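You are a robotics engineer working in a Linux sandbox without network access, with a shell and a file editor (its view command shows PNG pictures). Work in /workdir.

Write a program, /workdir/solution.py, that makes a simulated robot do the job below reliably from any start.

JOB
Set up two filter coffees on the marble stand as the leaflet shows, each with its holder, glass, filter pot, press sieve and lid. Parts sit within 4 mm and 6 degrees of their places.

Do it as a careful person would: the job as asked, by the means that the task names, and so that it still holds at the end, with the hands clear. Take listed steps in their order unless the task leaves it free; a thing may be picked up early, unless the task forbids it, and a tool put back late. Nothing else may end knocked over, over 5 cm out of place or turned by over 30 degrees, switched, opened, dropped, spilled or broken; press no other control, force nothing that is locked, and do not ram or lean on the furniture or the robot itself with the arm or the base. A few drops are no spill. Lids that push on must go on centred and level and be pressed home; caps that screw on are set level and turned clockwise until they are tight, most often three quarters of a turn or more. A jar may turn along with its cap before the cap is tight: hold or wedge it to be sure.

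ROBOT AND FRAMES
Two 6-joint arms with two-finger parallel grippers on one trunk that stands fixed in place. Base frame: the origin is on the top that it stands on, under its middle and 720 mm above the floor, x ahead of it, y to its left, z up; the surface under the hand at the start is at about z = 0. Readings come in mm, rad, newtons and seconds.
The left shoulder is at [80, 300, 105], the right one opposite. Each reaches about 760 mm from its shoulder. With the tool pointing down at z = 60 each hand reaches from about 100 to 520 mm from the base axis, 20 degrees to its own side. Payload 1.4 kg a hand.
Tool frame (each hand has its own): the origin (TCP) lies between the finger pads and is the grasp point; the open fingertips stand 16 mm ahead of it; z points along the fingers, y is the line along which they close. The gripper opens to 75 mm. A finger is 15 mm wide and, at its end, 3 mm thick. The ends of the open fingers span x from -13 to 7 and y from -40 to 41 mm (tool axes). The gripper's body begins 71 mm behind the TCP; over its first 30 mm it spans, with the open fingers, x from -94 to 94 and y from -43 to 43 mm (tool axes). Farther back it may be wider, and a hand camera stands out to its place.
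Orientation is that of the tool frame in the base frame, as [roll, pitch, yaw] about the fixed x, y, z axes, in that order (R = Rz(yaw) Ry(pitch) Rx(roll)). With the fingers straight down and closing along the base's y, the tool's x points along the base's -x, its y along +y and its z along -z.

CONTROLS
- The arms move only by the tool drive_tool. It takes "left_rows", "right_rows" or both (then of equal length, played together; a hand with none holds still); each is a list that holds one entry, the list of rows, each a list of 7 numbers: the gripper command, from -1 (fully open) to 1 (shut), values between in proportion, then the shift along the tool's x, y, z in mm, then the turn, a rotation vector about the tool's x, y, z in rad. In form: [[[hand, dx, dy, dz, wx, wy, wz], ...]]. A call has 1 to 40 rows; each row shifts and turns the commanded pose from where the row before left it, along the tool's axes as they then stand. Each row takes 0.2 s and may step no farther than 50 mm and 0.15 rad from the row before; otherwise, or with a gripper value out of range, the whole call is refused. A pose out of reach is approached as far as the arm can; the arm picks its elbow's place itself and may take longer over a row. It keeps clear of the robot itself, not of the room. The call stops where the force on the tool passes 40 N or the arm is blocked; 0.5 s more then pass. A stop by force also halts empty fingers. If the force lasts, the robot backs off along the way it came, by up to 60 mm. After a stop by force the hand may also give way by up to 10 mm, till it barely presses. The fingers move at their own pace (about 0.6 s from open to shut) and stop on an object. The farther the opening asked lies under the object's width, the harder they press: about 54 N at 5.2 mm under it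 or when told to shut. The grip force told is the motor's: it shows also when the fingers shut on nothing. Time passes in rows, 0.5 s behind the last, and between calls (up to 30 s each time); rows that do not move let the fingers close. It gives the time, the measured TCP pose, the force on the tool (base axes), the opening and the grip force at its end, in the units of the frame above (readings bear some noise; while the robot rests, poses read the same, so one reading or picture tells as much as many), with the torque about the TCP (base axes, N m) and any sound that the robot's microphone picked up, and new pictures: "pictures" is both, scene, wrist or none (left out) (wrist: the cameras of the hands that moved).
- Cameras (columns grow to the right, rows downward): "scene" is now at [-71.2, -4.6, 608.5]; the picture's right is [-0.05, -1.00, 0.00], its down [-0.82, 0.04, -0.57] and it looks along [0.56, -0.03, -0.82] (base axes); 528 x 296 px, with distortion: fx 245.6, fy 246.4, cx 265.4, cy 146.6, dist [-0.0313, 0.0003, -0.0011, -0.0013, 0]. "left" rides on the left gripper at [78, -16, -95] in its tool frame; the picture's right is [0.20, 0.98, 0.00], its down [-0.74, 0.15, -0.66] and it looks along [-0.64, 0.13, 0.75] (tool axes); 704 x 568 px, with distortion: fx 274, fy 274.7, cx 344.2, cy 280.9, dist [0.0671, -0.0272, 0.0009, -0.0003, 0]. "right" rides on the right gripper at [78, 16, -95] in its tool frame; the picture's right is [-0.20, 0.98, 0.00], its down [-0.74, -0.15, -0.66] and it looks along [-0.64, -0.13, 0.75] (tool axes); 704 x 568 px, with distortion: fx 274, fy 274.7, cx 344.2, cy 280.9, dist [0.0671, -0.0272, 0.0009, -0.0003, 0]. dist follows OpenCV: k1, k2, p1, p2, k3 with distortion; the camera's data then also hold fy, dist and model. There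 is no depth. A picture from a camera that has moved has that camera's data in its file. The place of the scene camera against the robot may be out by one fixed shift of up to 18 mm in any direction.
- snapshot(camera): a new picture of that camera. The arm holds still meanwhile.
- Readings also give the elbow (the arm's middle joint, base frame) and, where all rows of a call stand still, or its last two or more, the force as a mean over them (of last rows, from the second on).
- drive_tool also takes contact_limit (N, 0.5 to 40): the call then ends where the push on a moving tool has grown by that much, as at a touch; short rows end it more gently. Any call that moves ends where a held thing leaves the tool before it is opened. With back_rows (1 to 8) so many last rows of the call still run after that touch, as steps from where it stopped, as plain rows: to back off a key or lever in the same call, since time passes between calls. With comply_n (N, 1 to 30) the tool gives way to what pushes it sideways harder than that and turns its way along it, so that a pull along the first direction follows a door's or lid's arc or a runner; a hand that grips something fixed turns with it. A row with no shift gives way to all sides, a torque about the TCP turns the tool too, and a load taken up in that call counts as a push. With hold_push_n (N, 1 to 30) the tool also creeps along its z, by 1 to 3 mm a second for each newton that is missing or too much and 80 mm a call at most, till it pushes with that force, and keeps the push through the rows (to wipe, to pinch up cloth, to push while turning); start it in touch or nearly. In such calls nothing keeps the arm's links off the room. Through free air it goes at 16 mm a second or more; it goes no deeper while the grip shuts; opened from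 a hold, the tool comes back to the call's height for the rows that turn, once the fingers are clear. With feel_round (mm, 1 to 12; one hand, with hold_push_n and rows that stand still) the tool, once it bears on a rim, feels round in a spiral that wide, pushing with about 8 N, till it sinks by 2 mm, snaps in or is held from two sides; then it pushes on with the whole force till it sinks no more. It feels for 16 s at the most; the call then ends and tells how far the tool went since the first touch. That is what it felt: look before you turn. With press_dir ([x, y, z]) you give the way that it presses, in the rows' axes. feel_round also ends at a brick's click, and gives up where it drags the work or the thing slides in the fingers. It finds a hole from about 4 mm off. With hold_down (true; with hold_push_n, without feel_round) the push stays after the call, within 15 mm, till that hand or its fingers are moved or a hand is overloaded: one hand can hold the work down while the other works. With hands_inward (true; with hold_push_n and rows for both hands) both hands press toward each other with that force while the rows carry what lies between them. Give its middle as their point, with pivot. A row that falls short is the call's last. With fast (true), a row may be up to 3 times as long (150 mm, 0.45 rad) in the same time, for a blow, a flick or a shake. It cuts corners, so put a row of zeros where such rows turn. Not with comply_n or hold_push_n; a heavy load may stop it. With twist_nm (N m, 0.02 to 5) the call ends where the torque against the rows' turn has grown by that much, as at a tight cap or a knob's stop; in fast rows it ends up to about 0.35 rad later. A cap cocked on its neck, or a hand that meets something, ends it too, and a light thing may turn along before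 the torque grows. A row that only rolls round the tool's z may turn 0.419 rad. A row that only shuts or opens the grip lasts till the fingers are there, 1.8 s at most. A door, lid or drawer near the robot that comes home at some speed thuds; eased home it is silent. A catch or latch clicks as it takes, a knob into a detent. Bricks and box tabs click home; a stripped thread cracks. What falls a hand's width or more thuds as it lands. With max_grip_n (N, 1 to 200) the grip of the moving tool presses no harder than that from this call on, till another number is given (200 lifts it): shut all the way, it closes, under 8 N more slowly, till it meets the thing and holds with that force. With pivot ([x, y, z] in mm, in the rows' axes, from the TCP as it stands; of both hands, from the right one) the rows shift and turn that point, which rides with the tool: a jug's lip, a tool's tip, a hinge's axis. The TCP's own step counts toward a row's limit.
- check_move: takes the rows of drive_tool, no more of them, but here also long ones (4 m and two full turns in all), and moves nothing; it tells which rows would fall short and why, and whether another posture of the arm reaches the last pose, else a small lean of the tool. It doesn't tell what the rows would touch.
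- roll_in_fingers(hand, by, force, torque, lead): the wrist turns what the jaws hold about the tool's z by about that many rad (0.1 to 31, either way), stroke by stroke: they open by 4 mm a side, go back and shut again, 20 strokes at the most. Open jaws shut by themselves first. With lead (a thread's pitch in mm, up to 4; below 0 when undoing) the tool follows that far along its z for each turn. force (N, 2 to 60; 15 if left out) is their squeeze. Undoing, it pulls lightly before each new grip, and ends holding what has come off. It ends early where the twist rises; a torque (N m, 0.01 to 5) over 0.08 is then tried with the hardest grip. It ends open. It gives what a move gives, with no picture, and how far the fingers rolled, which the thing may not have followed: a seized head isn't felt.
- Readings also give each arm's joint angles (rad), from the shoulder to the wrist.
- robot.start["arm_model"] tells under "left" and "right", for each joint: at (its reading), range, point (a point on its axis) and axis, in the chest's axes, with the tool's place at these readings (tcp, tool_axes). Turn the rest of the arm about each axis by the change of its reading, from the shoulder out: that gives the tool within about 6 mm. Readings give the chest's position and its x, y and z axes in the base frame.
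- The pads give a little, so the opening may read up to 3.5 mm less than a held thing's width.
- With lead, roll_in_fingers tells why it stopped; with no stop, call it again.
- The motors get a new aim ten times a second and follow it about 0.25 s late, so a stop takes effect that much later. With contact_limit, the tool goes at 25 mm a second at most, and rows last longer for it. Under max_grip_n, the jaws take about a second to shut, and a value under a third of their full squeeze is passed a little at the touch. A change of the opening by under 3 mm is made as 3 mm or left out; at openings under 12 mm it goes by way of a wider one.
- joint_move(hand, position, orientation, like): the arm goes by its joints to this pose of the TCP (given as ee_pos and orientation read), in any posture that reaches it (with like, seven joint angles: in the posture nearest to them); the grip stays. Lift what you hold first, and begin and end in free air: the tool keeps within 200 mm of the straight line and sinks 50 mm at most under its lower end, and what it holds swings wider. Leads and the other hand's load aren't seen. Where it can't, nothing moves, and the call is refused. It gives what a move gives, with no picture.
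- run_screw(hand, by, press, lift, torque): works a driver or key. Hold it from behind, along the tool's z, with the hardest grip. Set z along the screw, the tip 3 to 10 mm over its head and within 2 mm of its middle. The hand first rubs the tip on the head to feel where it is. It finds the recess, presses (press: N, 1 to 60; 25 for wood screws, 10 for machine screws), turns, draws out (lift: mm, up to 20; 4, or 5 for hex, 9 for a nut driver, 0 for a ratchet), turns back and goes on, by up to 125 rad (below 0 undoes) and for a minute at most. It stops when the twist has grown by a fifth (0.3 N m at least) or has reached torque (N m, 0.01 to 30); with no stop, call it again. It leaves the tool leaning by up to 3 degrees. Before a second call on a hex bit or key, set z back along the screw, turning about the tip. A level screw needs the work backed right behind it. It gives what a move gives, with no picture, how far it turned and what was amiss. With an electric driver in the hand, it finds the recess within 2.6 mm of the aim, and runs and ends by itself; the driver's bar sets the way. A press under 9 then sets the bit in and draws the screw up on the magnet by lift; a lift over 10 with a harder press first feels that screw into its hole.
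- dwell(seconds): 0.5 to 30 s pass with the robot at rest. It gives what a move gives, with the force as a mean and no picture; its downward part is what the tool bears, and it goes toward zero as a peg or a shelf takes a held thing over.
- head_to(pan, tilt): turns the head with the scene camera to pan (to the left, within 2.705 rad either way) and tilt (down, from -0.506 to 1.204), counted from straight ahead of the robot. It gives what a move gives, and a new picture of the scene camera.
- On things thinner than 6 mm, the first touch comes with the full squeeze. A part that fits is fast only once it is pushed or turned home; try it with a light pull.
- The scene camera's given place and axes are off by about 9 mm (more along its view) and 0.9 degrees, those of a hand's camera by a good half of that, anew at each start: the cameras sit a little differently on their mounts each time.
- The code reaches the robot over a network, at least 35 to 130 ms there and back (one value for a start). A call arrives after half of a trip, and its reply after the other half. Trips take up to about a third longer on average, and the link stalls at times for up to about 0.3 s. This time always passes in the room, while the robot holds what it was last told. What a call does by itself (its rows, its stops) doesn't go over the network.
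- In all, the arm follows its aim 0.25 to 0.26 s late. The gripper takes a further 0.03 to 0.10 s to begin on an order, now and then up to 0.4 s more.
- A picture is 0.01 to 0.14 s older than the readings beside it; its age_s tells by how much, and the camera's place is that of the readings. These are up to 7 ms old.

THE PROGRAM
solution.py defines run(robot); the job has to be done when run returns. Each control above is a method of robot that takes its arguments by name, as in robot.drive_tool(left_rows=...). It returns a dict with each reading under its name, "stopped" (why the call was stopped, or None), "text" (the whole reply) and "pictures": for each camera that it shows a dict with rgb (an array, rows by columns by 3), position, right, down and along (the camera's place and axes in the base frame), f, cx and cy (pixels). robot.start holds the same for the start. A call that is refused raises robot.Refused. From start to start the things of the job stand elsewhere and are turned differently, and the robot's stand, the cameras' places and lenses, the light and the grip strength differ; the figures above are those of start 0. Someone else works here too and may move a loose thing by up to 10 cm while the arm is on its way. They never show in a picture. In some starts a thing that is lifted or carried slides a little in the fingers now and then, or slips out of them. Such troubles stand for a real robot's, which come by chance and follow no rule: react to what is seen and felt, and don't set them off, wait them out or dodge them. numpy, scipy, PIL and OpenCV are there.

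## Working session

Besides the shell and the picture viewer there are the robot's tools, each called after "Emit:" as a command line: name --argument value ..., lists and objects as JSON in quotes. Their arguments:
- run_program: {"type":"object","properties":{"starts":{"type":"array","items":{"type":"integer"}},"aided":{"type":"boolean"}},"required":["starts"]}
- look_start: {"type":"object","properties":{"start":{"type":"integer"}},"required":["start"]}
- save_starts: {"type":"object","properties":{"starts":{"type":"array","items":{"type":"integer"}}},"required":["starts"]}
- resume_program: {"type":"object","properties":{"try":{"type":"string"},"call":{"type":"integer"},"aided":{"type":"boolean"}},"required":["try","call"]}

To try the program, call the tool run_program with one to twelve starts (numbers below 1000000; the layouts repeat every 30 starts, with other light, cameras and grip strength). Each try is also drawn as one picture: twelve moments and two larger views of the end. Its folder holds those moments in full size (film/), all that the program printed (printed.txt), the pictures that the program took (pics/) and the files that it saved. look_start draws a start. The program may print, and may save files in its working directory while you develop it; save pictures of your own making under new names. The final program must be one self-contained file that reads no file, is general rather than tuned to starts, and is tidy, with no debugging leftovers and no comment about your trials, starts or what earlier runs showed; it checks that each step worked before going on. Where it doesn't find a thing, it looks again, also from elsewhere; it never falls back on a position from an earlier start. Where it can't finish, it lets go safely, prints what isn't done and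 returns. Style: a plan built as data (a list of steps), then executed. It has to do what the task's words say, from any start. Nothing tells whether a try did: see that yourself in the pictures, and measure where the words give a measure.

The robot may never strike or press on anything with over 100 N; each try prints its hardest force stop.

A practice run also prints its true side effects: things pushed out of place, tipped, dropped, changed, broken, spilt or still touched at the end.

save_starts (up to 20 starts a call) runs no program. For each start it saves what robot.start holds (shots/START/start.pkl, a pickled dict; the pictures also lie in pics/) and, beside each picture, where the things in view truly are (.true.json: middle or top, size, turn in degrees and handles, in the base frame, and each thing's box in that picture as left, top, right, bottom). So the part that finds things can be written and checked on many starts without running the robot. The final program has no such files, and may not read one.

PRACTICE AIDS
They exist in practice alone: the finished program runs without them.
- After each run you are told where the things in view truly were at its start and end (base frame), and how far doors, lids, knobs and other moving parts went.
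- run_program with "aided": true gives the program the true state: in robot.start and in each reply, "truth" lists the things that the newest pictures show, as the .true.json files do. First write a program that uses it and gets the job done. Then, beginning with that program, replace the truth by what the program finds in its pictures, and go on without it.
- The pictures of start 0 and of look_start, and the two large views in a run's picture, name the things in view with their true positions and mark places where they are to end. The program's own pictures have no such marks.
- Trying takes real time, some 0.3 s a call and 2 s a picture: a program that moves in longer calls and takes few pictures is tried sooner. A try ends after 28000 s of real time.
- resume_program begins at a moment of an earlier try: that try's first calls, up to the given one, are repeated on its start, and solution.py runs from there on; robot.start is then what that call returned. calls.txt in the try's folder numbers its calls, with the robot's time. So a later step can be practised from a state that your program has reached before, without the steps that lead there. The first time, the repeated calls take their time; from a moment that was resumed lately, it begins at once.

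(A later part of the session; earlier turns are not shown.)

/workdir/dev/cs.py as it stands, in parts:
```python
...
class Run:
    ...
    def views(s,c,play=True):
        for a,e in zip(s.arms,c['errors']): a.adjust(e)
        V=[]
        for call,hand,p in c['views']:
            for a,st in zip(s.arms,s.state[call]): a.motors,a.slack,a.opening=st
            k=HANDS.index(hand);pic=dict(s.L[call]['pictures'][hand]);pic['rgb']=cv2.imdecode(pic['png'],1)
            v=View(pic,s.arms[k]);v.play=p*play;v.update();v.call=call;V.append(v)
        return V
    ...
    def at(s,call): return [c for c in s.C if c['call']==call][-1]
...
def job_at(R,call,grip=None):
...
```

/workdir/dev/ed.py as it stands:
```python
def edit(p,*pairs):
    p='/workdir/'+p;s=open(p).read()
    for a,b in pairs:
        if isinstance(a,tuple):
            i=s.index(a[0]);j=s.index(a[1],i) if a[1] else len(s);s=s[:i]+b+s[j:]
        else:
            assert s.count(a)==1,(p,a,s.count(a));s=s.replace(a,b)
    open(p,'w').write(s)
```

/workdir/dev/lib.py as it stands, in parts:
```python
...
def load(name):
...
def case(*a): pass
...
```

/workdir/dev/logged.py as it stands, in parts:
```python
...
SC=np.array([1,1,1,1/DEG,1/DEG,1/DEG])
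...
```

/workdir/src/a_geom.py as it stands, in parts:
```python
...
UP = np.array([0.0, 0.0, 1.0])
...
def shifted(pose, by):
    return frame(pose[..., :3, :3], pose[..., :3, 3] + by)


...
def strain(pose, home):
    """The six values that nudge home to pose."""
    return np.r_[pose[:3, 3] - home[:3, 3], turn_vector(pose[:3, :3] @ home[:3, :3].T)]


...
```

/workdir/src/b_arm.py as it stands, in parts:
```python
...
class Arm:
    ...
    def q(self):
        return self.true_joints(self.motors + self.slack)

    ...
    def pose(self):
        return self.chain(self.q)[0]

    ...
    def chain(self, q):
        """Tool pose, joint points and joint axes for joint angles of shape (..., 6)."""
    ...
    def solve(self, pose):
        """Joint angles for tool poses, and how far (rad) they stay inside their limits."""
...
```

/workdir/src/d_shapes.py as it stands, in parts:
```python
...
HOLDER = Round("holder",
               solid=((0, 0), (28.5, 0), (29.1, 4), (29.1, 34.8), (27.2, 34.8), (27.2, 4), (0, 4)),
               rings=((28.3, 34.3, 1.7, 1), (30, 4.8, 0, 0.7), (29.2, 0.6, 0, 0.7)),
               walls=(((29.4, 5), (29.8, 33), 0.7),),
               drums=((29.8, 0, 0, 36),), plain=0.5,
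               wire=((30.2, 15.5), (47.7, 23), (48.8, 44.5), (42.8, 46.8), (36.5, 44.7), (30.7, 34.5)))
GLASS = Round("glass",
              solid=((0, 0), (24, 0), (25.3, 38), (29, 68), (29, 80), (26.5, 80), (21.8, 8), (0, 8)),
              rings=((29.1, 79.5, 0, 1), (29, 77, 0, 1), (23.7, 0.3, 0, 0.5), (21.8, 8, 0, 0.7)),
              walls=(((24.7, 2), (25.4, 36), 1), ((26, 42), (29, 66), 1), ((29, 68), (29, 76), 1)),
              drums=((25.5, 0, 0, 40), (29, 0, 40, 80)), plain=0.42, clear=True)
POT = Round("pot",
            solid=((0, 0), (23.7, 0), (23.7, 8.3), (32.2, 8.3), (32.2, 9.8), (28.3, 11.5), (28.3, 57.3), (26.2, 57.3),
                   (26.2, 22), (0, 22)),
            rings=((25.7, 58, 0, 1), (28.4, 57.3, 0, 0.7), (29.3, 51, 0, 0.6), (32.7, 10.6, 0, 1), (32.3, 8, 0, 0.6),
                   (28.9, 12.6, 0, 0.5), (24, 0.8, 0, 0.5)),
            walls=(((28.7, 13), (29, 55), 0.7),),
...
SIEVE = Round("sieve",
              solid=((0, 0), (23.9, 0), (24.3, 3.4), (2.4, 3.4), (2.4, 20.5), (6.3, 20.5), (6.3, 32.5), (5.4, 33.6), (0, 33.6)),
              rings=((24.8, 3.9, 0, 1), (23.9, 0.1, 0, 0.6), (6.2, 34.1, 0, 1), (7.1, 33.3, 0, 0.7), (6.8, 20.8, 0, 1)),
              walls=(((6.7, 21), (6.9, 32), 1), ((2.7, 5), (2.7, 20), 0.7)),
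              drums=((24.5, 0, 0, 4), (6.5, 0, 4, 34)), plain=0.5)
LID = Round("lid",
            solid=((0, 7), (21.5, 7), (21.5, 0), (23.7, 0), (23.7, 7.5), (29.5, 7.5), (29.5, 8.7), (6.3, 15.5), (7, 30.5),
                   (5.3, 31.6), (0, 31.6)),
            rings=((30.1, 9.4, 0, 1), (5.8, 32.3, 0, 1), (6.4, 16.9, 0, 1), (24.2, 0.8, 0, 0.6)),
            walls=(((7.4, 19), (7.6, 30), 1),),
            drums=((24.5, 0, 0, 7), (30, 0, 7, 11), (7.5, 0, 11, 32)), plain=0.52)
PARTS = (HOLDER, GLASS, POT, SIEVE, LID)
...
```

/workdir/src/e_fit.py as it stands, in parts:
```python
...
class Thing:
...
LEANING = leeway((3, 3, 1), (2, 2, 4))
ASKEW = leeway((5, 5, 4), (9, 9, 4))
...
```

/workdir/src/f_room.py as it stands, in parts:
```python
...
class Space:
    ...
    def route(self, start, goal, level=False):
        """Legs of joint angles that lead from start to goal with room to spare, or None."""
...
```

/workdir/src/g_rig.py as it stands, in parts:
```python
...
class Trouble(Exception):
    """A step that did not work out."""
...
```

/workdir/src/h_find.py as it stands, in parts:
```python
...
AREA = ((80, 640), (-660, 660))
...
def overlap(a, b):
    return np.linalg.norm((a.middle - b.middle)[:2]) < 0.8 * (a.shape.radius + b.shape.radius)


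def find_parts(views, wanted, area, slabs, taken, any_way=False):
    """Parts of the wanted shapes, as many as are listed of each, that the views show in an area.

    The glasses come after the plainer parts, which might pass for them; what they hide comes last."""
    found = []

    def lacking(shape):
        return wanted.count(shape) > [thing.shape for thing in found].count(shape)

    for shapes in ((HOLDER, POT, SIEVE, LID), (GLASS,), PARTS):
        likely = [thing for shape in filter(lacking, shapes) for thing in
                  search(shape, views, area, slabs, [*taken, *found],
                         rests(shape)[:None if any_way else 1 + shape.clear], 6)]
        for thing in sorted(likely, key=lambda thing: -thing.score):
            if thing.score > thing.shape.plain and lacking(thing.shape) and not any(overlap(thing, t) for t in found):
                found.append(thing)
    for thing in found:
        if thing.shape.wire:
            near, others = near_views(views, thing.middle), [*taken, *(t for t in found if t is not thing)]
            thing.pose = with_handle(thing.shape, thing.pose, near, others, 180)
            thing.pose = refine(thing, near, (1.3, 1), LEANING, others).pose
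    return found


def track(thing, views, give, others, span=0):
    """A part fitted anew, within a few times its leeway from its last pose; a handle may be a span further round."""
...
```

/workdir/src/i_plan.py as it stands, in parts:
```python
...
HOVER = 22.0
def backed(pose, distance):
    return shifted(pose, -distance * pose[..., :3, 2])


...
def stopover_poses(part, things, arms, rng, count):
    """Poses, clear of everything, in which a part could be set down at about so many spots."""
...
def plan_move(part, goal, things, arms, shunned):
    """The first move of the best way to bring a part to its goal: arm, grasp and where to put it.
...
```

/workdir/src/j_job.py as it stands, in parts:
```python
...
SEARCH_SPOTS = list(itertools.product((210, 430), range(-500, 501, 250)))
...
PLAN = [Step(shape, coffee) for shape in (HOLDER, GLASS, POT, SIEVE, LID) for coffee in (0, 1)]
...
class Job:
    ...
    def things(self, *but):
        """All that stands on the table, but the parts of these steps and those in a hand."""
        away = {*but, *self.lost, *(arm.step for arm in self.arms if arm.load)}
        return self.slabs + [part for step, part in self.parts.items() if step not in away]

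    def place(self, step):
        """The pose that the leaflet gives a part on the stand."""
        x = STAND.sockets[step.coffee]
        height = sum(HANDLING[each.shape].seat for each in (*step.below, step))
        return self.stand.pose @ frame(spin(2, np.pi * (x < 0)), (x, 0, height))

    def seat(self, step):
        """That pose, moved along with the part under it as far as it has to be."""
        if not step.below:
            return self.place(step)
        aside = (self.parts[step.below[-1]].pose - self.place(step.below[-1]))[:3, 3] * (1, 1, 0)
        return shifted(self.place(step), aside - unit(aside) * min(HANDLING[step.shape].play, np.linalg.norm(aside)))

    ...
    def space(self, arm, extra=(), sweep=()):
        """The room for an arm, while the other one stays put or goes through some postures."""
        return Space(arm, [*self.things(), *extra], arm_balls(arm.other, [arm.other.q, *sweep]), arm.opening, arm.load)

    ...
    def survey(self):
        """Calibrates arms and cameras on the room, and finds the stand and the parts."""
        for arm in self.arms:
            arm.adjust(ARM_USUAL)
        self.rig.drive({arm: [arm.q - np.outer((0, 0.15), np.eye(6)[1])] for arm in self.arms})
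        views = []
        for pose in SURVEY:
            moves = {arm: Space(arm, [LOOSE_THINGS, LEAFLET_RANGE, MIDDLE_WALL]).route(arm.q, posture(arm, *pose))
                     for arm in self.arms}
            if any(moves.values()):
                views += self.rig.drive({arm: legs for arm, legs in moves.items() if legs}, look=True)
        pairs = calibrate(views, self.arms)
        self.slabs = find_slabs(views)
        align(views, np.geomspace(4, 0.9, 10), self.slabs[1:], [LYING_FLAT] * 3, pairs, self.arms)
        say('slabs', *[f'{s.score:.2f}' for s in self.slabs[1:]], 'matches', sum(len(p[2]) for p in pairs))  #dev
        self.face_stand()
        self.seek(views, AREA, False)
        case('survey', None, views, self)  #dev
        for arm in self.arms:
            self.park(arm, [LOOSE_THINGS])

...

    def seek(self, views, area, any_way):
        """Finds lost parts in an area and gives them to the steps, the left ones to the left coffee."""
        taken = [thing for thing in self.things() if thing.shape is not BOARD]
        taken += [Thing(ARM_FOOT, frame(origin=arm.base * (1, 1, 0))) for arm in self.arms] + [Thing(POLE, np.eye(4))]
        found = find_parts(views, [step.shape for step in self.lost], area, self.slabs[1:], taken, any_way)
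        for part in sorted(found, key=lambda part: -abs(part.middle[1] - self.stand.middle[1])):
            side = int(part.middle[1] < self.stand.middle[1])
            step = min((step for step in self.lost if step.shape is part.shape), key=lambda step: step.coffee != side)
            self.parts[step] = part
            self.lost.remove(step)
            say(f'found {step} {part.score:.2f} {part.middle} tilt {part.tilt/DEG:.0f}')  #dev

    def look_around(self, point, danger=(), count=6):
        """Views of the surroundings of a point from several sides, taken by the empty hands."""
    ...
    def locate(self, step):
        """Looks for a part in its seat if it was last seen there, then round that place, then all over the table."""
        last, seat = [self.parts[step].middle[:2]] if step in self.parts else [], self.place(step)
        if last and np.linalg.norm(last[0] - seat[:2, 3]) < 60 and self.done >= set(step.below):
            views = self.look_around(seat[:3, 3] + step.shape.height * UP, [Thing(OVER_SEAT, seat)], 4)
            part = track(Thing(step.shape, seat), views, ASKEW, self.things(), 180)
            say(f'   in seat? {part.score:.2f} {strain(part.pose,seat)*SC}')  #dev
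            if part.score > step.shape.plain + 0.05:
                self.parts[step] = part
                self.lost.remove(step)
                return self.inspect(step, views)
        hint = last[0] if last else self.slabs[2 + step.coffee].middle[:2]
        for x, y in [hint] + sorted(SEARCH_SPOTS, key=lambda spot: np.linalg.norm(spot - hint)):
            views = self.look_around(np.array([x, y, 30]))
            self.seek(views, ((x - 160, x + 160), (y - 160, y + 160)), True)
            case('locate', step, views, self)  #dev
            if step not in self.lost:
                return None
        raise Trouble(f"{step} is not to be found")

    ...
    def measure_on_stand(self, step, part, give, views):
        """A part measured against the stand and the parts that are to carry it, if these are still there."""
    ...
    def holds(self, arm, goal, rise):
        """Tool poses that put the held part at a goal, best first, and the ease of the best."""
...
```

```bash
cd /workdir && python - <<'EOF'
exec(open('/workdir/dev/ed.py').read())
edit('src/j_job.py',
(('''        for x, y in [hint] + sorted(''','''        raise Trouble(f"{step} is not to be found")'''),'''        spots, views = [tuple(hint), *sorted(SEARCH_SPOTS, key=lambda spot: np.linalg.norm(spot - hint))], {}
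        for margin, (x, y) in itertools.product((0.08, 0), spots):
            if (x, y) not in views:
                views[x, y] = self.look_around(np.array([x, y, 30]))
            self.seek(views[x, y], ((x - 160, x + 160), (y - 160, y + 160)), True, margin)
            case('locate', step, views[x, y], self)  #dev
            if step not in self.lost:
                return None
'''),("def seek(self, views, area, any_way):","def seek(self, views, area, any_way=False, margin=0):"),("self.seek(views, AREA, False)","self.seek(views, AREA)"),
("self.slabs[1:], taken, any_way)","self.slabs[1:], taken, any_way, margin)"))
edit('src/h_find.py',("def find_parts(views, wanted, area, slabs, taken, any_way=False):","def find_parts(views, wanted, area, slabs, taken, any_way=False, margin=0):"),
("for shapes in ((HOLDER, POT, SIEVE, LID), (GLASS,), PARTS):","for shapes, count in (((HOLDER, POT, SIEVE, LID), 6), ((GLASS,), 8), (PARTS, 20)):"),
("1 + shape.clear], 6)]","1 + shape.clear], count)]"),
("            if thing.score > thing.shape.plain and lacking(thing.shape) and not any(overlap(thing, t) for t in found):","            plain = thing.score > thing.shape.plain + margin\n            if plain and lacking(thing.shape) and not any(overlap(thing, other) for other in found):"))
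EOF
./mk.sh; cat > /tmp/a.py <<'EOF'
exec(open('/workdir/dev/cs.py').read())
R=Run('012_start4');J=job_at(R,23,22);a=J.arms[0];sp=J.space(a)
tools,w=J.holds(a,J.seat(PLAN[0]),31);q=a.solve(shifted(tools,31*UP))[0]
for level in (True,False): t=time.time();r=sp.route(a.q,q[0],level);print(r and [(len(l),a.chain(l[-1])[0][:3,3]) for l in r],time.time()-t)
R=Run('012_start1');J=job_at(R,618);a=J.arms[0];a.opening=44;sp=J.space(a)
arm,grasp,t=plan_move(J.parts[PLAN[9]],J.seat(PLAN[9]),J.things(PLAN[9]),J.arms,[]);q=arm.solve(backed(J.parts[PLAN[9]].pose@grasp,70))[0]
t=time.time();r=sp.route(a.q,q);print(r and [(len(l),a.chain(l[-1])[0][:3,3]) for l in r],time.time()-t)
R=Run('012_start9');J=job_at(R,91);a=J.arms[0];t=time.time()
held=Thing(a.load.shape,a.pose@a.load.pose);poses=stopover_poses(held,J.things(),J.arms,np.random.default_rng(4),25);ws=[J.holds(a,p,HOVER)[1] for p in poses];print(len(ws),np.sort(ws)[::-1][:8],time.time()-t)
R=Run('012_start0');c=R.at(231);V=R.views(c,False);J=job_at(R,231);s=PLAN[6];print(c['kind'],len(V))
p=J.measure_on_stand(s,J.parts[s],LEANING*1.5,V);print(p.score,strain(p.pose,J.place(s))*SC)
for k in (4,5):
  J=job_at(R,231);p=track(Thing(SIEVE,J.place(PLAN[k+2])),V,ASKEW,J.things(s),180);print('seat hypothesis',k,p.score)
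EOF
python /tmp/a.py; python dev/t13.py 1 | grep start19;python dev/t13.py 0 | grep start19
```

```text
ok
[(25, array([307.52, 113.29, 181.22])), (17, array([405.18,   0.86,  66.7 ]))] 0.4039163589477539
[(16, array([380.87, 280.  , 191.03])), (44, array([405.17,   0.87,  66.75]))] 0.2278597354888916
   plan 0.81 left lean 40 tilt 2 direct
[(29, array([294.09, -44.8 , 192.3 ])), (19, array([ 227.12, -143.54,   94.43]))] 0.12781119346618652
200 [0.82 0.82 0.8  0.72 0.4  0.   0.   0.  ] 0.4176912307739258
unseen 2
   fit | sieve 0.66 [ 0.9  0.8 -1.8] | stand 0.71 [0.  0.5 0. ] | holder 0.64 [-0.2 -0.6  0. ] | glass 0.51 [ 0.9 -0.5  0. ] | pot 0.87 [ 0.2  0.3 -0.1]
0.6610799184230979 [  1.72   1.8    0.42  -1.87   0.06 144.7 ]
seat hypothesis 4 0.6871469500909491
seat hypothesis 5 0.3957524220204293
009_start19 [0.77 0.56 0.59] 9 23s lid 0.79 1/0 | pot 0.71 2/1 | lid 0.67 2/1 | hol 0.66 2/-1/y0 | sie 0.65 3/-0 | pot 0.63 1/2 | hol 0.60 3/2/y-7 | gla 0.64 4/1 | gla 0.48 3/0
```

Emit:
run_program --starts '[0,9,2,3,5,6,7,19]' --aided true

```text
start 0: the program did not end by itself; ended at 46 s after 13 calls; force stops 0; side effects: none; picture: runs/013_start0/film.png
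truly, at the start (base frame, mm): marble stand middle [279.0, -122.0, 9.0], turned 178.0 degrees; glass holder middle [224.0, 271.0, 31.0], turned -166.0 degrees; coffee glass middle [465.0, 162.0, 50.0], turned 37.0 degrees; filter pot middle [456.0, 29.0, 39.0], turned -168.0 degrees; press sieve middle [362.0, 135.0, 27.0], turned -90.0 degrees; filter lid middle [204.0, 27.0, 22.0], turned 31.0 degrees; glass holder middle [301.0, -488.0, 34.0], turned -20.0 degrees; coffee glass middle [433.0, -515.0, 50.0], turned -151.0 degrees; filter pot middle [448.0, -304.0, 35.0], turned 130.0 degrees; press sieve middle [409.0, -412.0, 27.0], turned -94.0 degrees; filter lid middle [246.0, -380.0, 26.0], turned -130.0 degrees; left filter coffee parts board middle [357.0, 135.0, 5.0], turned -90.0 degrees; right filter coffee parts board middle [355.0, -443.0, 5.0], turned -88.0 degrees
truly, at the end (base frame, mm): marble stand middle [279.0, -122.0, 9.0], turned 178.0 degrees; glass holder middle [224.0, 271.0, 31.0], turned -166.0 degrees; coffee glass middle [465.0, 162.0, 50.0], turned 37.0 degrees; filter pot middle [456.0, 29.0, 39.0], turned -168.0 degrees; press sieve middle [362.0, 135.0, 27.0], turned -90.0 degrees; filter lid middle [204.0, 27.0, 22.0], turned 31.0 degrees; coffee glass middle [433.0, -515.0, 50.0], turned -151.0 degrees; filter pot middle [448.0, -304.0, 35.0], turned 130.0 degrees; press sieve middle [409.0, -412.0, 27.0], turned -94.0 degrees; filter lid middle [246.0, -380.0, 26.0], turned -130.0 degrees; left filter coffee parts board middle [357.0, 135.0, 5.0], turned -90.0 degrees; filter coffee leaflet middle [620.0, -134.0, 133.0], turned -92.0 degrees; right filter coffee parts board middle [355.0, -443.0, 5.0], turned -88.0 degrees

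start 9: the program ran to its end; ended at 990 s after 414 calls; force stops 0; side effects: none; picture: runs/013_start9/film.png
truly, at the start (base frame, mm): marble stand middle [342.0, -130.0, 9.0], turned 30.0 degrees; glass holder middle [216.0, 158.0, 35.0], turned -27.0 degrees; coffee glass middle [461.0, 333.0, 27.0], turned 152.0 degrees; filter pot middle [449.0, 56.0, 39.0], turned -126.0 degrees; press sieve middle [362.0, 135.0, 27.0], turned -90.0 degrees; filter lid middle [199.0, 36.0, 22.0], turned 112.0 degrees; glass holder middle [172.0, -383.0, 24.0], turned 60.0 degrees; coffee glass middle [373.0, -527.0, 50.0], turned 98.0 degrees; filter pot middle [448.0, -418.0, 39.0], turned -64.0 degrees; press sieve middle [473.0, -513.0, 27.0], turned -127.0 degrees; filter lid middle [269.0, -342.0, 26.0], turned -93.0 degrees; left filter coffee parts board middle [357.0, 135.0, 5.0], turned -90.0 degrees; right filter coffee parts board middle [341.0, -411.0, 5.0], turned -93.0 degrees
truly, at the end (base frame, mm): marble stand middle [342.0, -130.0, 9.0], turned 30.0 degrees; glass holder middle [286.0, -164.0, 32.0], turned -149.0 degrees; coffee glass middle [296.0, -159.0, 52.0], turned -84.0 degrees; filter pot middle [296.0, -159.0, 113.0], turned -122.0 degrees; filter lid middle [295.0, -158.0, 151.0], turned 158.0 degrees; glass holder middle [395.0, -112.0, 32.0], turned -71.0 degrees; coffee glass middle [392.0, -102.0, 52.0], turned 120.0 degrees; filter pot middle [393.0, -101.0, 113.0], turned 0.0 degrees; filter lid middle [393.0, -101.0, 151.0], turned -15.0 degrees; right filter coffee parts board middle [341.0, -411.0, 5.0], turned -93.0 degrees; left filter coffee parts board middle [357.0, 135.0, 5.0], turned -90.0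 degrees
The right coffee's holder is not where it was.
A move was cut short: out of reach.
The right arm finds no free way.
The right hand has met something.
The right hand has met something.
Both filter coffees are set up.
calls 414 pics 132 wall 1559 robot 1354 cpu 115

start 2: the program did not end by itself; ended at 46 s after 13 calls; force stops 0; side effects: none; picture: runs/013_start2/film.png
truly, at the start (base frame, mm): marble stand middle [329.0, 0.0, 9.0], turned -13.0 degrees; glass holder middle [215.0, 366.0, 34.0], turned 52.0 degrees; coffee glass middle [384.0, 441.0, 27.0], turned -25.0 degrees; filter pot middle [289.0, 152.0, 39.0], turned 18.0 degrees; press sieve middle [442.0, 304.0, 27.0], turned -144.0 degrees; filter lid middle [182.0, 257.0, 26.0], turned -57.0 degrees; glass holder middle [239.0, -360.0, 34.0], turned 66.0 degrees; coffee glass middle [417.0, -292.0, 50.0], turned 71.0 degrees; filter pot middle [342.0, -153.0, 39.0], turned -48.0 degrees; press sieve middle [337.0, -376.0, 23.0], turned 83.0 degrees; filter lid middle [182.0, -228.0, 26.0], turned 85.0 degrees; left filter coffee parts board middle [291.0, 265.0, 5.0], turned -106.0 degrees; right filter coffee parts board middle [305.0, -240.0, 5.0], turned -93.0 degrees; filter coffee leaflet middle [572.0, 20.0, 133.0], turned -90.0 degrees
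truly, at the end (base frame, mm): marble stand middle [329.0, 0.0, 9.0], turned -13.0 degrees; glass holder middle [215.0, 366.0, 34.0], turned 52.0 degrees; coffee glass middle [384.0, 441.0, 27.0], turned -25.0 degrees; filter pot middle [289.0, 152.0, 39.0], turned 18.0 degrees; press sieve middle [442.0, 304.0, 27.0], turned -144.0 degrees; filter lid middle [182.0, 257.0, 26.0], turned -57.0 degrees; glass holder middle [239.0, -360.0, 34.0], turned 66.0 degrees; coffee glass middle [417.0, -292.0, 50.0], turned 71.0 degrees; filter pot middle [342.0, -153.0, 39.0], turned -48.0 degrees; press sieve middle [337.0, -376.0, 23.0], turned 83.0 degrees; filter lid middle [182.0, -228.0, 26.0], turned 85.0 degrees; right filter coffee parts board middle [305.0, -240.0, 5.0], turned -93.0 degrees; left filter coffee parts board middle [291.0, 265.0, 5.0], turned -106.0 degrees; filter coffee leaflet middle [572.0, 20.0, 133.0], turned -90.0 degrees

start 3: the program ran to its end; ended at 923 s after 370 calls; force stops 0; side effects: none; picture: runs/013_start3/film.png
truly, at the start (base frame, mm): marble stand middle [288.0, -34.0, 9.0], turned -169.0 degrees; glass holder middle [235.0, 325.0, 34.0], turned -153.0 degrees; coffee glass middle [324.0, 122.0, 50.0], turned 60.0 degrees; filter pot middle [447.0, 134.0, 39.0], turned 91.0 degrees; press sieve middle [468.0, 221.0, 27.0], turned 151.0 degrees; filter lid middle [213.0, 179.0, 26.0], turned 175.0 degrees; glass holder middle [281.0, -349.0, 34.0], turned -92.0 degrees; coffee glass middle [451.0, -490.0, 27.0], turned 157.0 degrees; filter pot middle [464.0, -182.0, 39.0], turned -92.0 degrees; press sieve middle [486.0, -309.0, 27.0], turned 157.0 degrees; filter lid middle [207.0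, -238.0, 22.0], turned 75.0 degrees; right filter coffee parts board middle [358.0, -292.0, 5.0], turned -92.0 degrees; left filter coffee parts board middle [337.0, 222.0, 5.0], turned -94.0 degrees; filter coffee leaflet middle [622.0, -30.0, 133.0], turned -90.0 degrees
truly, at the end (base frame, mm): marble stand middle [289.0, -34.0, 9.0], turned -169.0 degrees; glass holder middle [224.0, -46.0, 32.0], turned -168.0 degrees; coffee glass middle [234.0, -45.0, 52.0], turned 41.0 degrees; filter pot middle [234.0, -47.0, 113.0], turned -4.0 degrees; filter lid middle [233.0, -47.0, 151.0], turned 116.0 degrees; glass holder middle [354.0, -21.0, 32.0], turned 11.0 degrees; coffee glass middle [344.0, -24.0, 52.0], turned 173.0 degrees; filter pot middle [343.0, -23.0, 113.0], turned -47.0 degrees; filter lid middle [343.0, -22.0, 151.0], turned -154.0 degrees; right filter coffee parts board middle [358.0, -292.0, 5.0], turned -92.0 degrees; left filter coffee parts board middle [337.0, 222.0, 5.0], turned -94.0 degrees
The right coffee's glass is not where it was.
The right hand has met something.
The right coffee's glass can't be put down as it is held.
Both filter coffees are set up.
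calls 370 pics 132 wall 1468 robot 1260 cpu 112

start 5: the program ran to its end; ended at 876 s after 288 calls; force stops 0; side effects: none; picture: runs/013_start5/film.png
truly, at the start (base frame, mm): marble stand middle [356.0, 89.0, 9.0], turned 157.0 degrees; glass holder middle [163.0, 414.0, 27.0], turned 162.0 degrees; coffee glass middle [548.0, 374.0, 27.0], turned -96.0 degrees; filter pot middle [434.0, 282.0, 39.0], turned -168.0 degrees; press sieve middle [333.0, 250.0, 27.0], turned 30.0 degrees; filter lid middle [251.0, 301.0, 26.0], turned 6.0 degrees; glass holder middle [289.0, -331.0, 31.0], turned 142.0 degrees; coffee glass middle [422.0, -391.0, 27.0], turned -165.0 degrees; filter pot middle [516.0, -241.0, 34.0], turned -82.0 degrees; press sieve middle [405.0, -217.0, 27.0], turned -19.0 degrees; filter lid middle [204.0, -175.0, 23.0], turned 99.0 degrees; right filter coffee parts board middle [357.0, -195.0, 5.0], turned -90.0 degrees; left filter coffee parts board middle [337.0, 333.0, 5.0], turned -92.0 degrees; filter coffee leaflet middle [618.0, 92.0, 133.0], turned -91.0 degrees
truly, at the end (base frame, mm): marble stand middle [356.0, 89.0, 9.0], turned 157.0 degrees; glass holder middle [418.0, 62.0, 32.0], turned -23.0 degrees; coffee glass middle [408.0, 65.0, 52.0], turned -119.0 degrees; filter pot middle [434.0, 282.0, 39.0], turned -168.0 degrees; press sieve middle [333.0, 250.0, 27.0], turned 30.0 degrees; filter lid middle [251.0, 301.0, 26.0], turned 6.0 degrees; glass holder middle [296.0, 114.0, 32.0], turned 157.0 degrees; coffee glass middle [321.0, -462.0, 40.0], turned -122.0 degrees; filter pot middle [516.0, -241.0, 34.0], turned -82.0 degrees; press sieve middle [405.0, -217.0, 27.0],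 turned -19.0 degrees; filter lid middle [204.0, -175.0, 23.0], turned 99.0 degrees; left filter coffee parts board middle [337.0, 333.0, 5.0], turned -92.0 degrees; right filter coffee parts board middle [357.0, -195.0, 5.0], turned -90.0 degrees
The right coffee's glass is not where it was.
The right coffee's glass is not where it was.
The right coffee's glass is not where it was.
A move was cut short: stopped in row 11 (right hand): the held thing left the tool; the commanded pose is now the measured one.
The right hand has met something.
Not in place: the right coffee's glass, the left coffee's pot, the right coffee's pot, the left coffee's sieve, the right coffee's sieve, the left coffee's lid, the right coffee's lid.
calls 288 pics 117 wall 1310 robot 1094 cpu 122

start 6: the program ran to its end; ended at 897 s after 372 calls; force stops 0; side effects: none; picture: runs/013_start6/film.png
truly, at the start (base frame, mm): marble stand middle [354.0, -98.0, 9.0], turned -29.0 degrees; glass holder middle [214.0, 185.0, 34.0], turned -138.0 degrees; coffee glass middle [408.0, 266.0, 50.0], turned 34.0 degrees; filter pot middle [476.0, 153.0, 39.0], turned 1.0 degrees; press sieve middle [353.0, 54.0, 27.0], turned -165.0 degrees; filter lid middle [265.0, 72.0, 26.0], turned -127.0 degrees; glass holder middle [284.0, -465.0, 35.0], turned 88.0 degrees; coffee glass middle [328.0, -314.0, 50.0], turned -71.0 degrees; filter pot middle [427.0, -335.0, 39.0], turned 138.0 degrees; press sieve middle [368.0, -433.0, 27.0], turned 155.0 degrees; filter lid middle [195.0, -242.0, 21.0], turned -90.0 degrees; right filter coffee parts board middle [357.0, -345.0, 5.0], turned -90.0 degrees; left filter coffee parts board middle [358.0, 169.0, 5.0], turned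 -85.0 degrees; filter coffee leaflet middle [622.0, -80.0, 133.0], turned -90.0 degrees
truly, at the end (base frame, mm): marble stand middle [354.0, -98.0, 9.0], turned -29.0 degrees; glass holder middle [297.0, -66.0, 32.0], turned 151.0 degrees; coffee glass middle [306.0, -70.0, 52.0], turned -35.0 degrees; filter pot middle [305.0, -71.0, 113.0], turned -52.0 degrees; filter lid middle [305.0, -71.0, 151.0], turned -94.0 degrees; glass holder middle [413.0, -130.0, 32.0], turned -29.0 degrees; coffee glass middle [405.0, -126.0, 52.0], turned -77.0 degrees; filter pot middle [404.0, -127.0, 113.0], turned 148.0 degrees; filter lid middle [404.0, -128.0, 151.0], turned -71.0 degrees; right filter coffee parts board middle [357.0, -345.0, 5.0], turned -90.0 degrees; left filter coffee parts board middle [358.0, 169.0, 5.0], turned -85.0 degrees
The left coffee's holder is not where it was.
The right coffee's lid is not exactly in its place.
The left arm finds no free way.
The left arm finds no free way.
The left arm finds no free way.
The left arm finds no free way.
The left arm finds no free way.
The left arm finds no free way.
The left arm finds no free way.
The left arm finds no free way.
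The left arm finds no free way.
The left arm finds no free way.
The left arm finds no free way.
The left arm finds no free way.
The left arm finds no free way.
Not in place: the right coffee's pot, the right coffee's lid.
calls 372 pics 120 wall 1495 robot 1273 cpu 129

start 7: the program ran to its end; ended at 653 s after 184 calls; force stops 0; side effects: none; picture: runs/013_start7/film.png
truly, at the start (base frame, mm): marble stand middle [331.0, 8.0, 9.0], turned 171.0 degrees; glass holder middle [210.0, 340.0, 34.0], turned 137.0 degrees; coffee glass middle [466.0, 464.0, 27.0], turned -175.0 degrees; filter pot middle [420.0, 180.0, 39.0], turned -1.0 degrees; press sieve middle [362.0, 271.0, 27.0], turned -87.0 degrees; filter lid middle [236.0, 199.0, 26.0], turned 31.0 degrees; glass holder middle [284.0, -322.0, 34.0], turned -86.0 degrees; coffee glass middle [564.0, -234.0, 27.0], turned 100.0 degrees; filter pot middle [417.0, -117.0, 35.0], turned 168.0 degrees; press sieve middle [360.0, -256.0, 27.0], turned -86.0 degrees; filter lid middle [235.0, -236.0, 26.0], turned -10.0 degrees; left filter coffee parts board middle [357.0, 271.0, 5.0], turned -87.0 degrees; right filter coffee parts board middle [355.0, -257.0, 5.0], turned -86.0 degrees; filter coffee leaflet middle [622.0, 20.0, 133.0], turned -90.0 degrees
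truly, at the end (base frame, mm): marble stand middle [331.0, 8.0, 9.0], turned 171.0 degrees; glass holder middle [266.0, 20.0, 32.0], turned 171.0 degrees; coffee glass middle [275.0, 20.0, 52.0], turned 101.0 degrees; filter pot middle [420.0, 180.0, 39.0], turned -1.0 degrees; press sieve middle [362.0, 271.0, 27.0], turned -87.0 degrees; filter lid middle [236.0, 199.0, 26.0], turned 31.0 degrees; glass holder middle [397.0, -2.0, 32.0], turned -9.0 degrees; coffee glass middle [564.0, -234.0, 27.0], turned 100.0 degrees; filter pot middle [417.0, -117.0, 35.0], turned 168.0 degrees; press sieve middle [360.0, -256.0, 27.0], turned -86.0 degrees; filter lid middle [235.0, -236.0, 26.0], turned -10.0 degrees; right filter coffee parts board middle [355.0, -257.0, 5.0], turned -86.0 degrees; left filter coffee parts board middle [357.0, 271.0, 5.0], turned -87.0 degrees
No hand can move the right coffee's glass.
No hand can move the right coffee's glass.
No hand can move the right coffee's glass.
No hand can move the right coffee's glass.
No hand can move the right coffee's glass.
No hand can move the right coffee's glass.
Not in place: the right coffee's glass, the left coffee's pot, the right coffee's pot, the left coffee's sieve, the right coffee's sieve, the left coffee's lid, the right coffee's lid.
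calls 184 pics 93 wall 1009 robot 811 cpu 105

start 19: the program ran to its end; ended at 663 s after 213 calls; force stops 0; side effects: none; picture: runs/013_start19/film.png
truly, at the start (base frame, mm): marble stand middle [348.0, -135.0, 9.0], turned 5.0 degrees; glass holder middle [135.0, 59.0, 27.0], turned 141.0 degrees; coffee glass middle [454.0, 222.0, 50.0], turned -164.0 degrees; filter pot middle [327.0, 71.0, 39.0], turned -25.0 degrees; press sieve middle [335.0, 249.0, 25.0], turned 155.0 degrees; filter lid middle [235.0, 64.0, 26.0], turned -95.0 degrees; glass holder middle [289.0, -501.0, 31.0], turned 14.0 degrees; coffee glass middle [397.0, -460.0, 50.0], turned -108.0 degrees; filter pot middle [463.0, -308.0, 39.0], turned 176.0 degrees; press sieve middle [347.0, -309.0, 27.0], turned 120.0 degrees; filter lid middle [241.0, -344.0, 26.0], turned 93.0 degrees; right filter coffee parts board middle [357.0, -367.0, 5.0], turned -89.0 degrees; left filter coffee parts board middle [316.0, 122.0, 5.0], turned -95.0 degrees; filter coffee leaflet middle [624.0, -149.0, 133.0], turned -91.0 degrees
truly, at the end (base frame, mm): marble stand middle [348.0, -135.0, 9.0], turned 5.0 degrees; glass holder middle [245.0, 168.0, 34.0], turned -112.0 degrees; coffee glass middle [454.0, 222.0, 50.0], turned -164.0 degrees; filter pot middle [327.0, 71.0, 39.0], turned -25.0 degrees; press sieve middle [335.0, 249.0, 25.0], turned 155.0 degrees; filter lid middle [235.0, 64.0, 26.0], turned -95.0 degrees; glass holder middle [289.0, -501.0, 31.0], turned 14.0 degrees; coffee glass middle [397.0, -460.0, 50.0], turned -108.0 degrees; filter pot middle [463.0, -308.0, 39.0], turned 176.0 degrees; press sieve middle [347.0, -309.0, 27.0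], turned 120.0 degrees; filter lid middle [241.0, -344.0, 26.0], turned 93.0 degrees; right filter coffee parts board middle [357.0, -367.0, 5.0], turned -89.0 degrees; left filter coffee parts board middle [316.0, 122.0, 5.0], turned -95.0 degrees
The left hand has met something.
The left coffee's holder did not go down into its seat.
The left coffee's holder did not go down into its seat.
The left coffee's holder did not go down into its seat.
The left coffee's holder did not go down into its seat.
The left coffee's holder is not where it was.
The left coffee's holder did not go down into its seat.
Not in place: the left coffee's holder, the right coffee's holder, the left coffee's glass, the right coffee's glass, the left coffee's pot, the right coffee's pot, the left coffee's sieve, the right coffee's sieve, the left coffee's lid, the right coffee's lid.
calls 213 pics 94 wall 1094 robot 900 cpu 98
```

```bash
cd /workdir; ls; wc -l src/*.py; ls runs | tail -12; cat mk.sh nv.sh; cat dev/logged.py
```

```text
__pycache__
dev
ev.sh
mk.sh
mont.py
nv.sh
pics
runs
shots
solution.py
src
start0
v
   113 src/a_geom.py
   137 src/b_arm.py
   162 src/c_cam.py
   206 src/d_shapes.py
   157 src/e_fit.py
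   152 src/f_room.py
   100 src/g_rig.py
   275 src/h_find.py
   169 src/i_plan.py
   485 src/j_job.py
  1956 total
012_start0
012_start1
012_start4
012_start9
013_start0
013_start19
013_start2
013_start3
013_start5
013_start6
013_start7
013_start9
#!/bin/sh
cd /workdir && cat src/[a-j]_*.py dev/logged.py > solution.py && python -m py_compile solution.py && echo ok
#!/bin/sh
# nv.sh run from to : notes without the fine steering lines
awk -v a=${2:-0} -v b=${3:-9999} '{n=substr($1,2)+0; if(n>=a&&n<=b)print}' /workdir/runs/$1/notes.txt | grep -v "${4:- steer \| down [-0-9]}" | sed 's/  */ /g;s/\[ /[/g;s/ \]/]/g;s/the \(.\)[a-z]* coffee.s /\1-/' | cut -c1-170


import pickle,time,traceback
np.set_printoptions(precision=2,suppress=True,linewidth=200)
class Logged:
    def __init__(s,robot):
        s._r=robot;s.start=robot.start;s.Refused=robot.Refused;s._f=open('log.pkl','wb');s.n=0;s.pics=0;s.wait=0;s.keep(robot.start,None)
    def keep(s,r,call):
        d=dict(r);d['call']=call
        d['pictures']={c:{**{k:v for k,v in p.items() if k!='rgb'},'png':cv2.imencode('.png',np.ascontiguousarray(p['rgb']),[cv2.IMWRITE_PNG_COMPRESSION,1])[1]} for c,p in (r.get('pictures') or {}).items()}
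        s.pics+=len(d['pictures']);pickle.dump(d,s._f);s._f.flush()
    def __getattr__(s,name):
        def f(**kw):
            t=time.time();r=getattr(s._r,name)(**kw);s.wait+=time.time()-t;s.n+=1;s.keep(r,(name,kw));return r
        return f
_run=run
def run(robot):
    global ROBOT
    R=ROBOT=Logged(robot);t=time.time();c=time.process_time()
    try: _run(R)
    except Exception: print(traceback.format_exc())
    print(f'calls {R.n} pics {R.pics} wall {time.time()-t:.0f} robot {R.wait:.0f} cpu {time.process_time()-c:.0f}')
SC=np.array([1,1,1,1/DEG,1/DEG,1/DEG])
_notes=open('notes.txt','w')
def say(*a,level=1): print(f'[{ROBOT.n}]',*a,file=_notes,flush=True)
_cases=open('cases.pkl','wb')
_init=View.__init__
def _v(self,*a): _init(self,*a);self.call=ROBOT.n
View.__init__=_v
def case(kind,step,views,job):
    pickle.dump(dict(kind=kind,step=step and PLAN.index(step),call=ROBOT.n,views=[(v.call,v.arm.hand,v.play) for v in views],errors=[a.errors for a in job.arms],
        slabs=[(s.pose,s.score) for s in job.slabs],parts={PLAN.index(s):(p.pose,p.score) for s,p in job.parts.items() if s not in job.lost},
        done=[PLAN.index(s) for s in job.done],tools=[a.pose for a in job.arms],loads=[a.load and a.load.pose for a in job.arms]),_cases);_cases.flush()
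def dump(job): case('trouble',next((a.step for a in job.arms if a.load),None),[],job)
```

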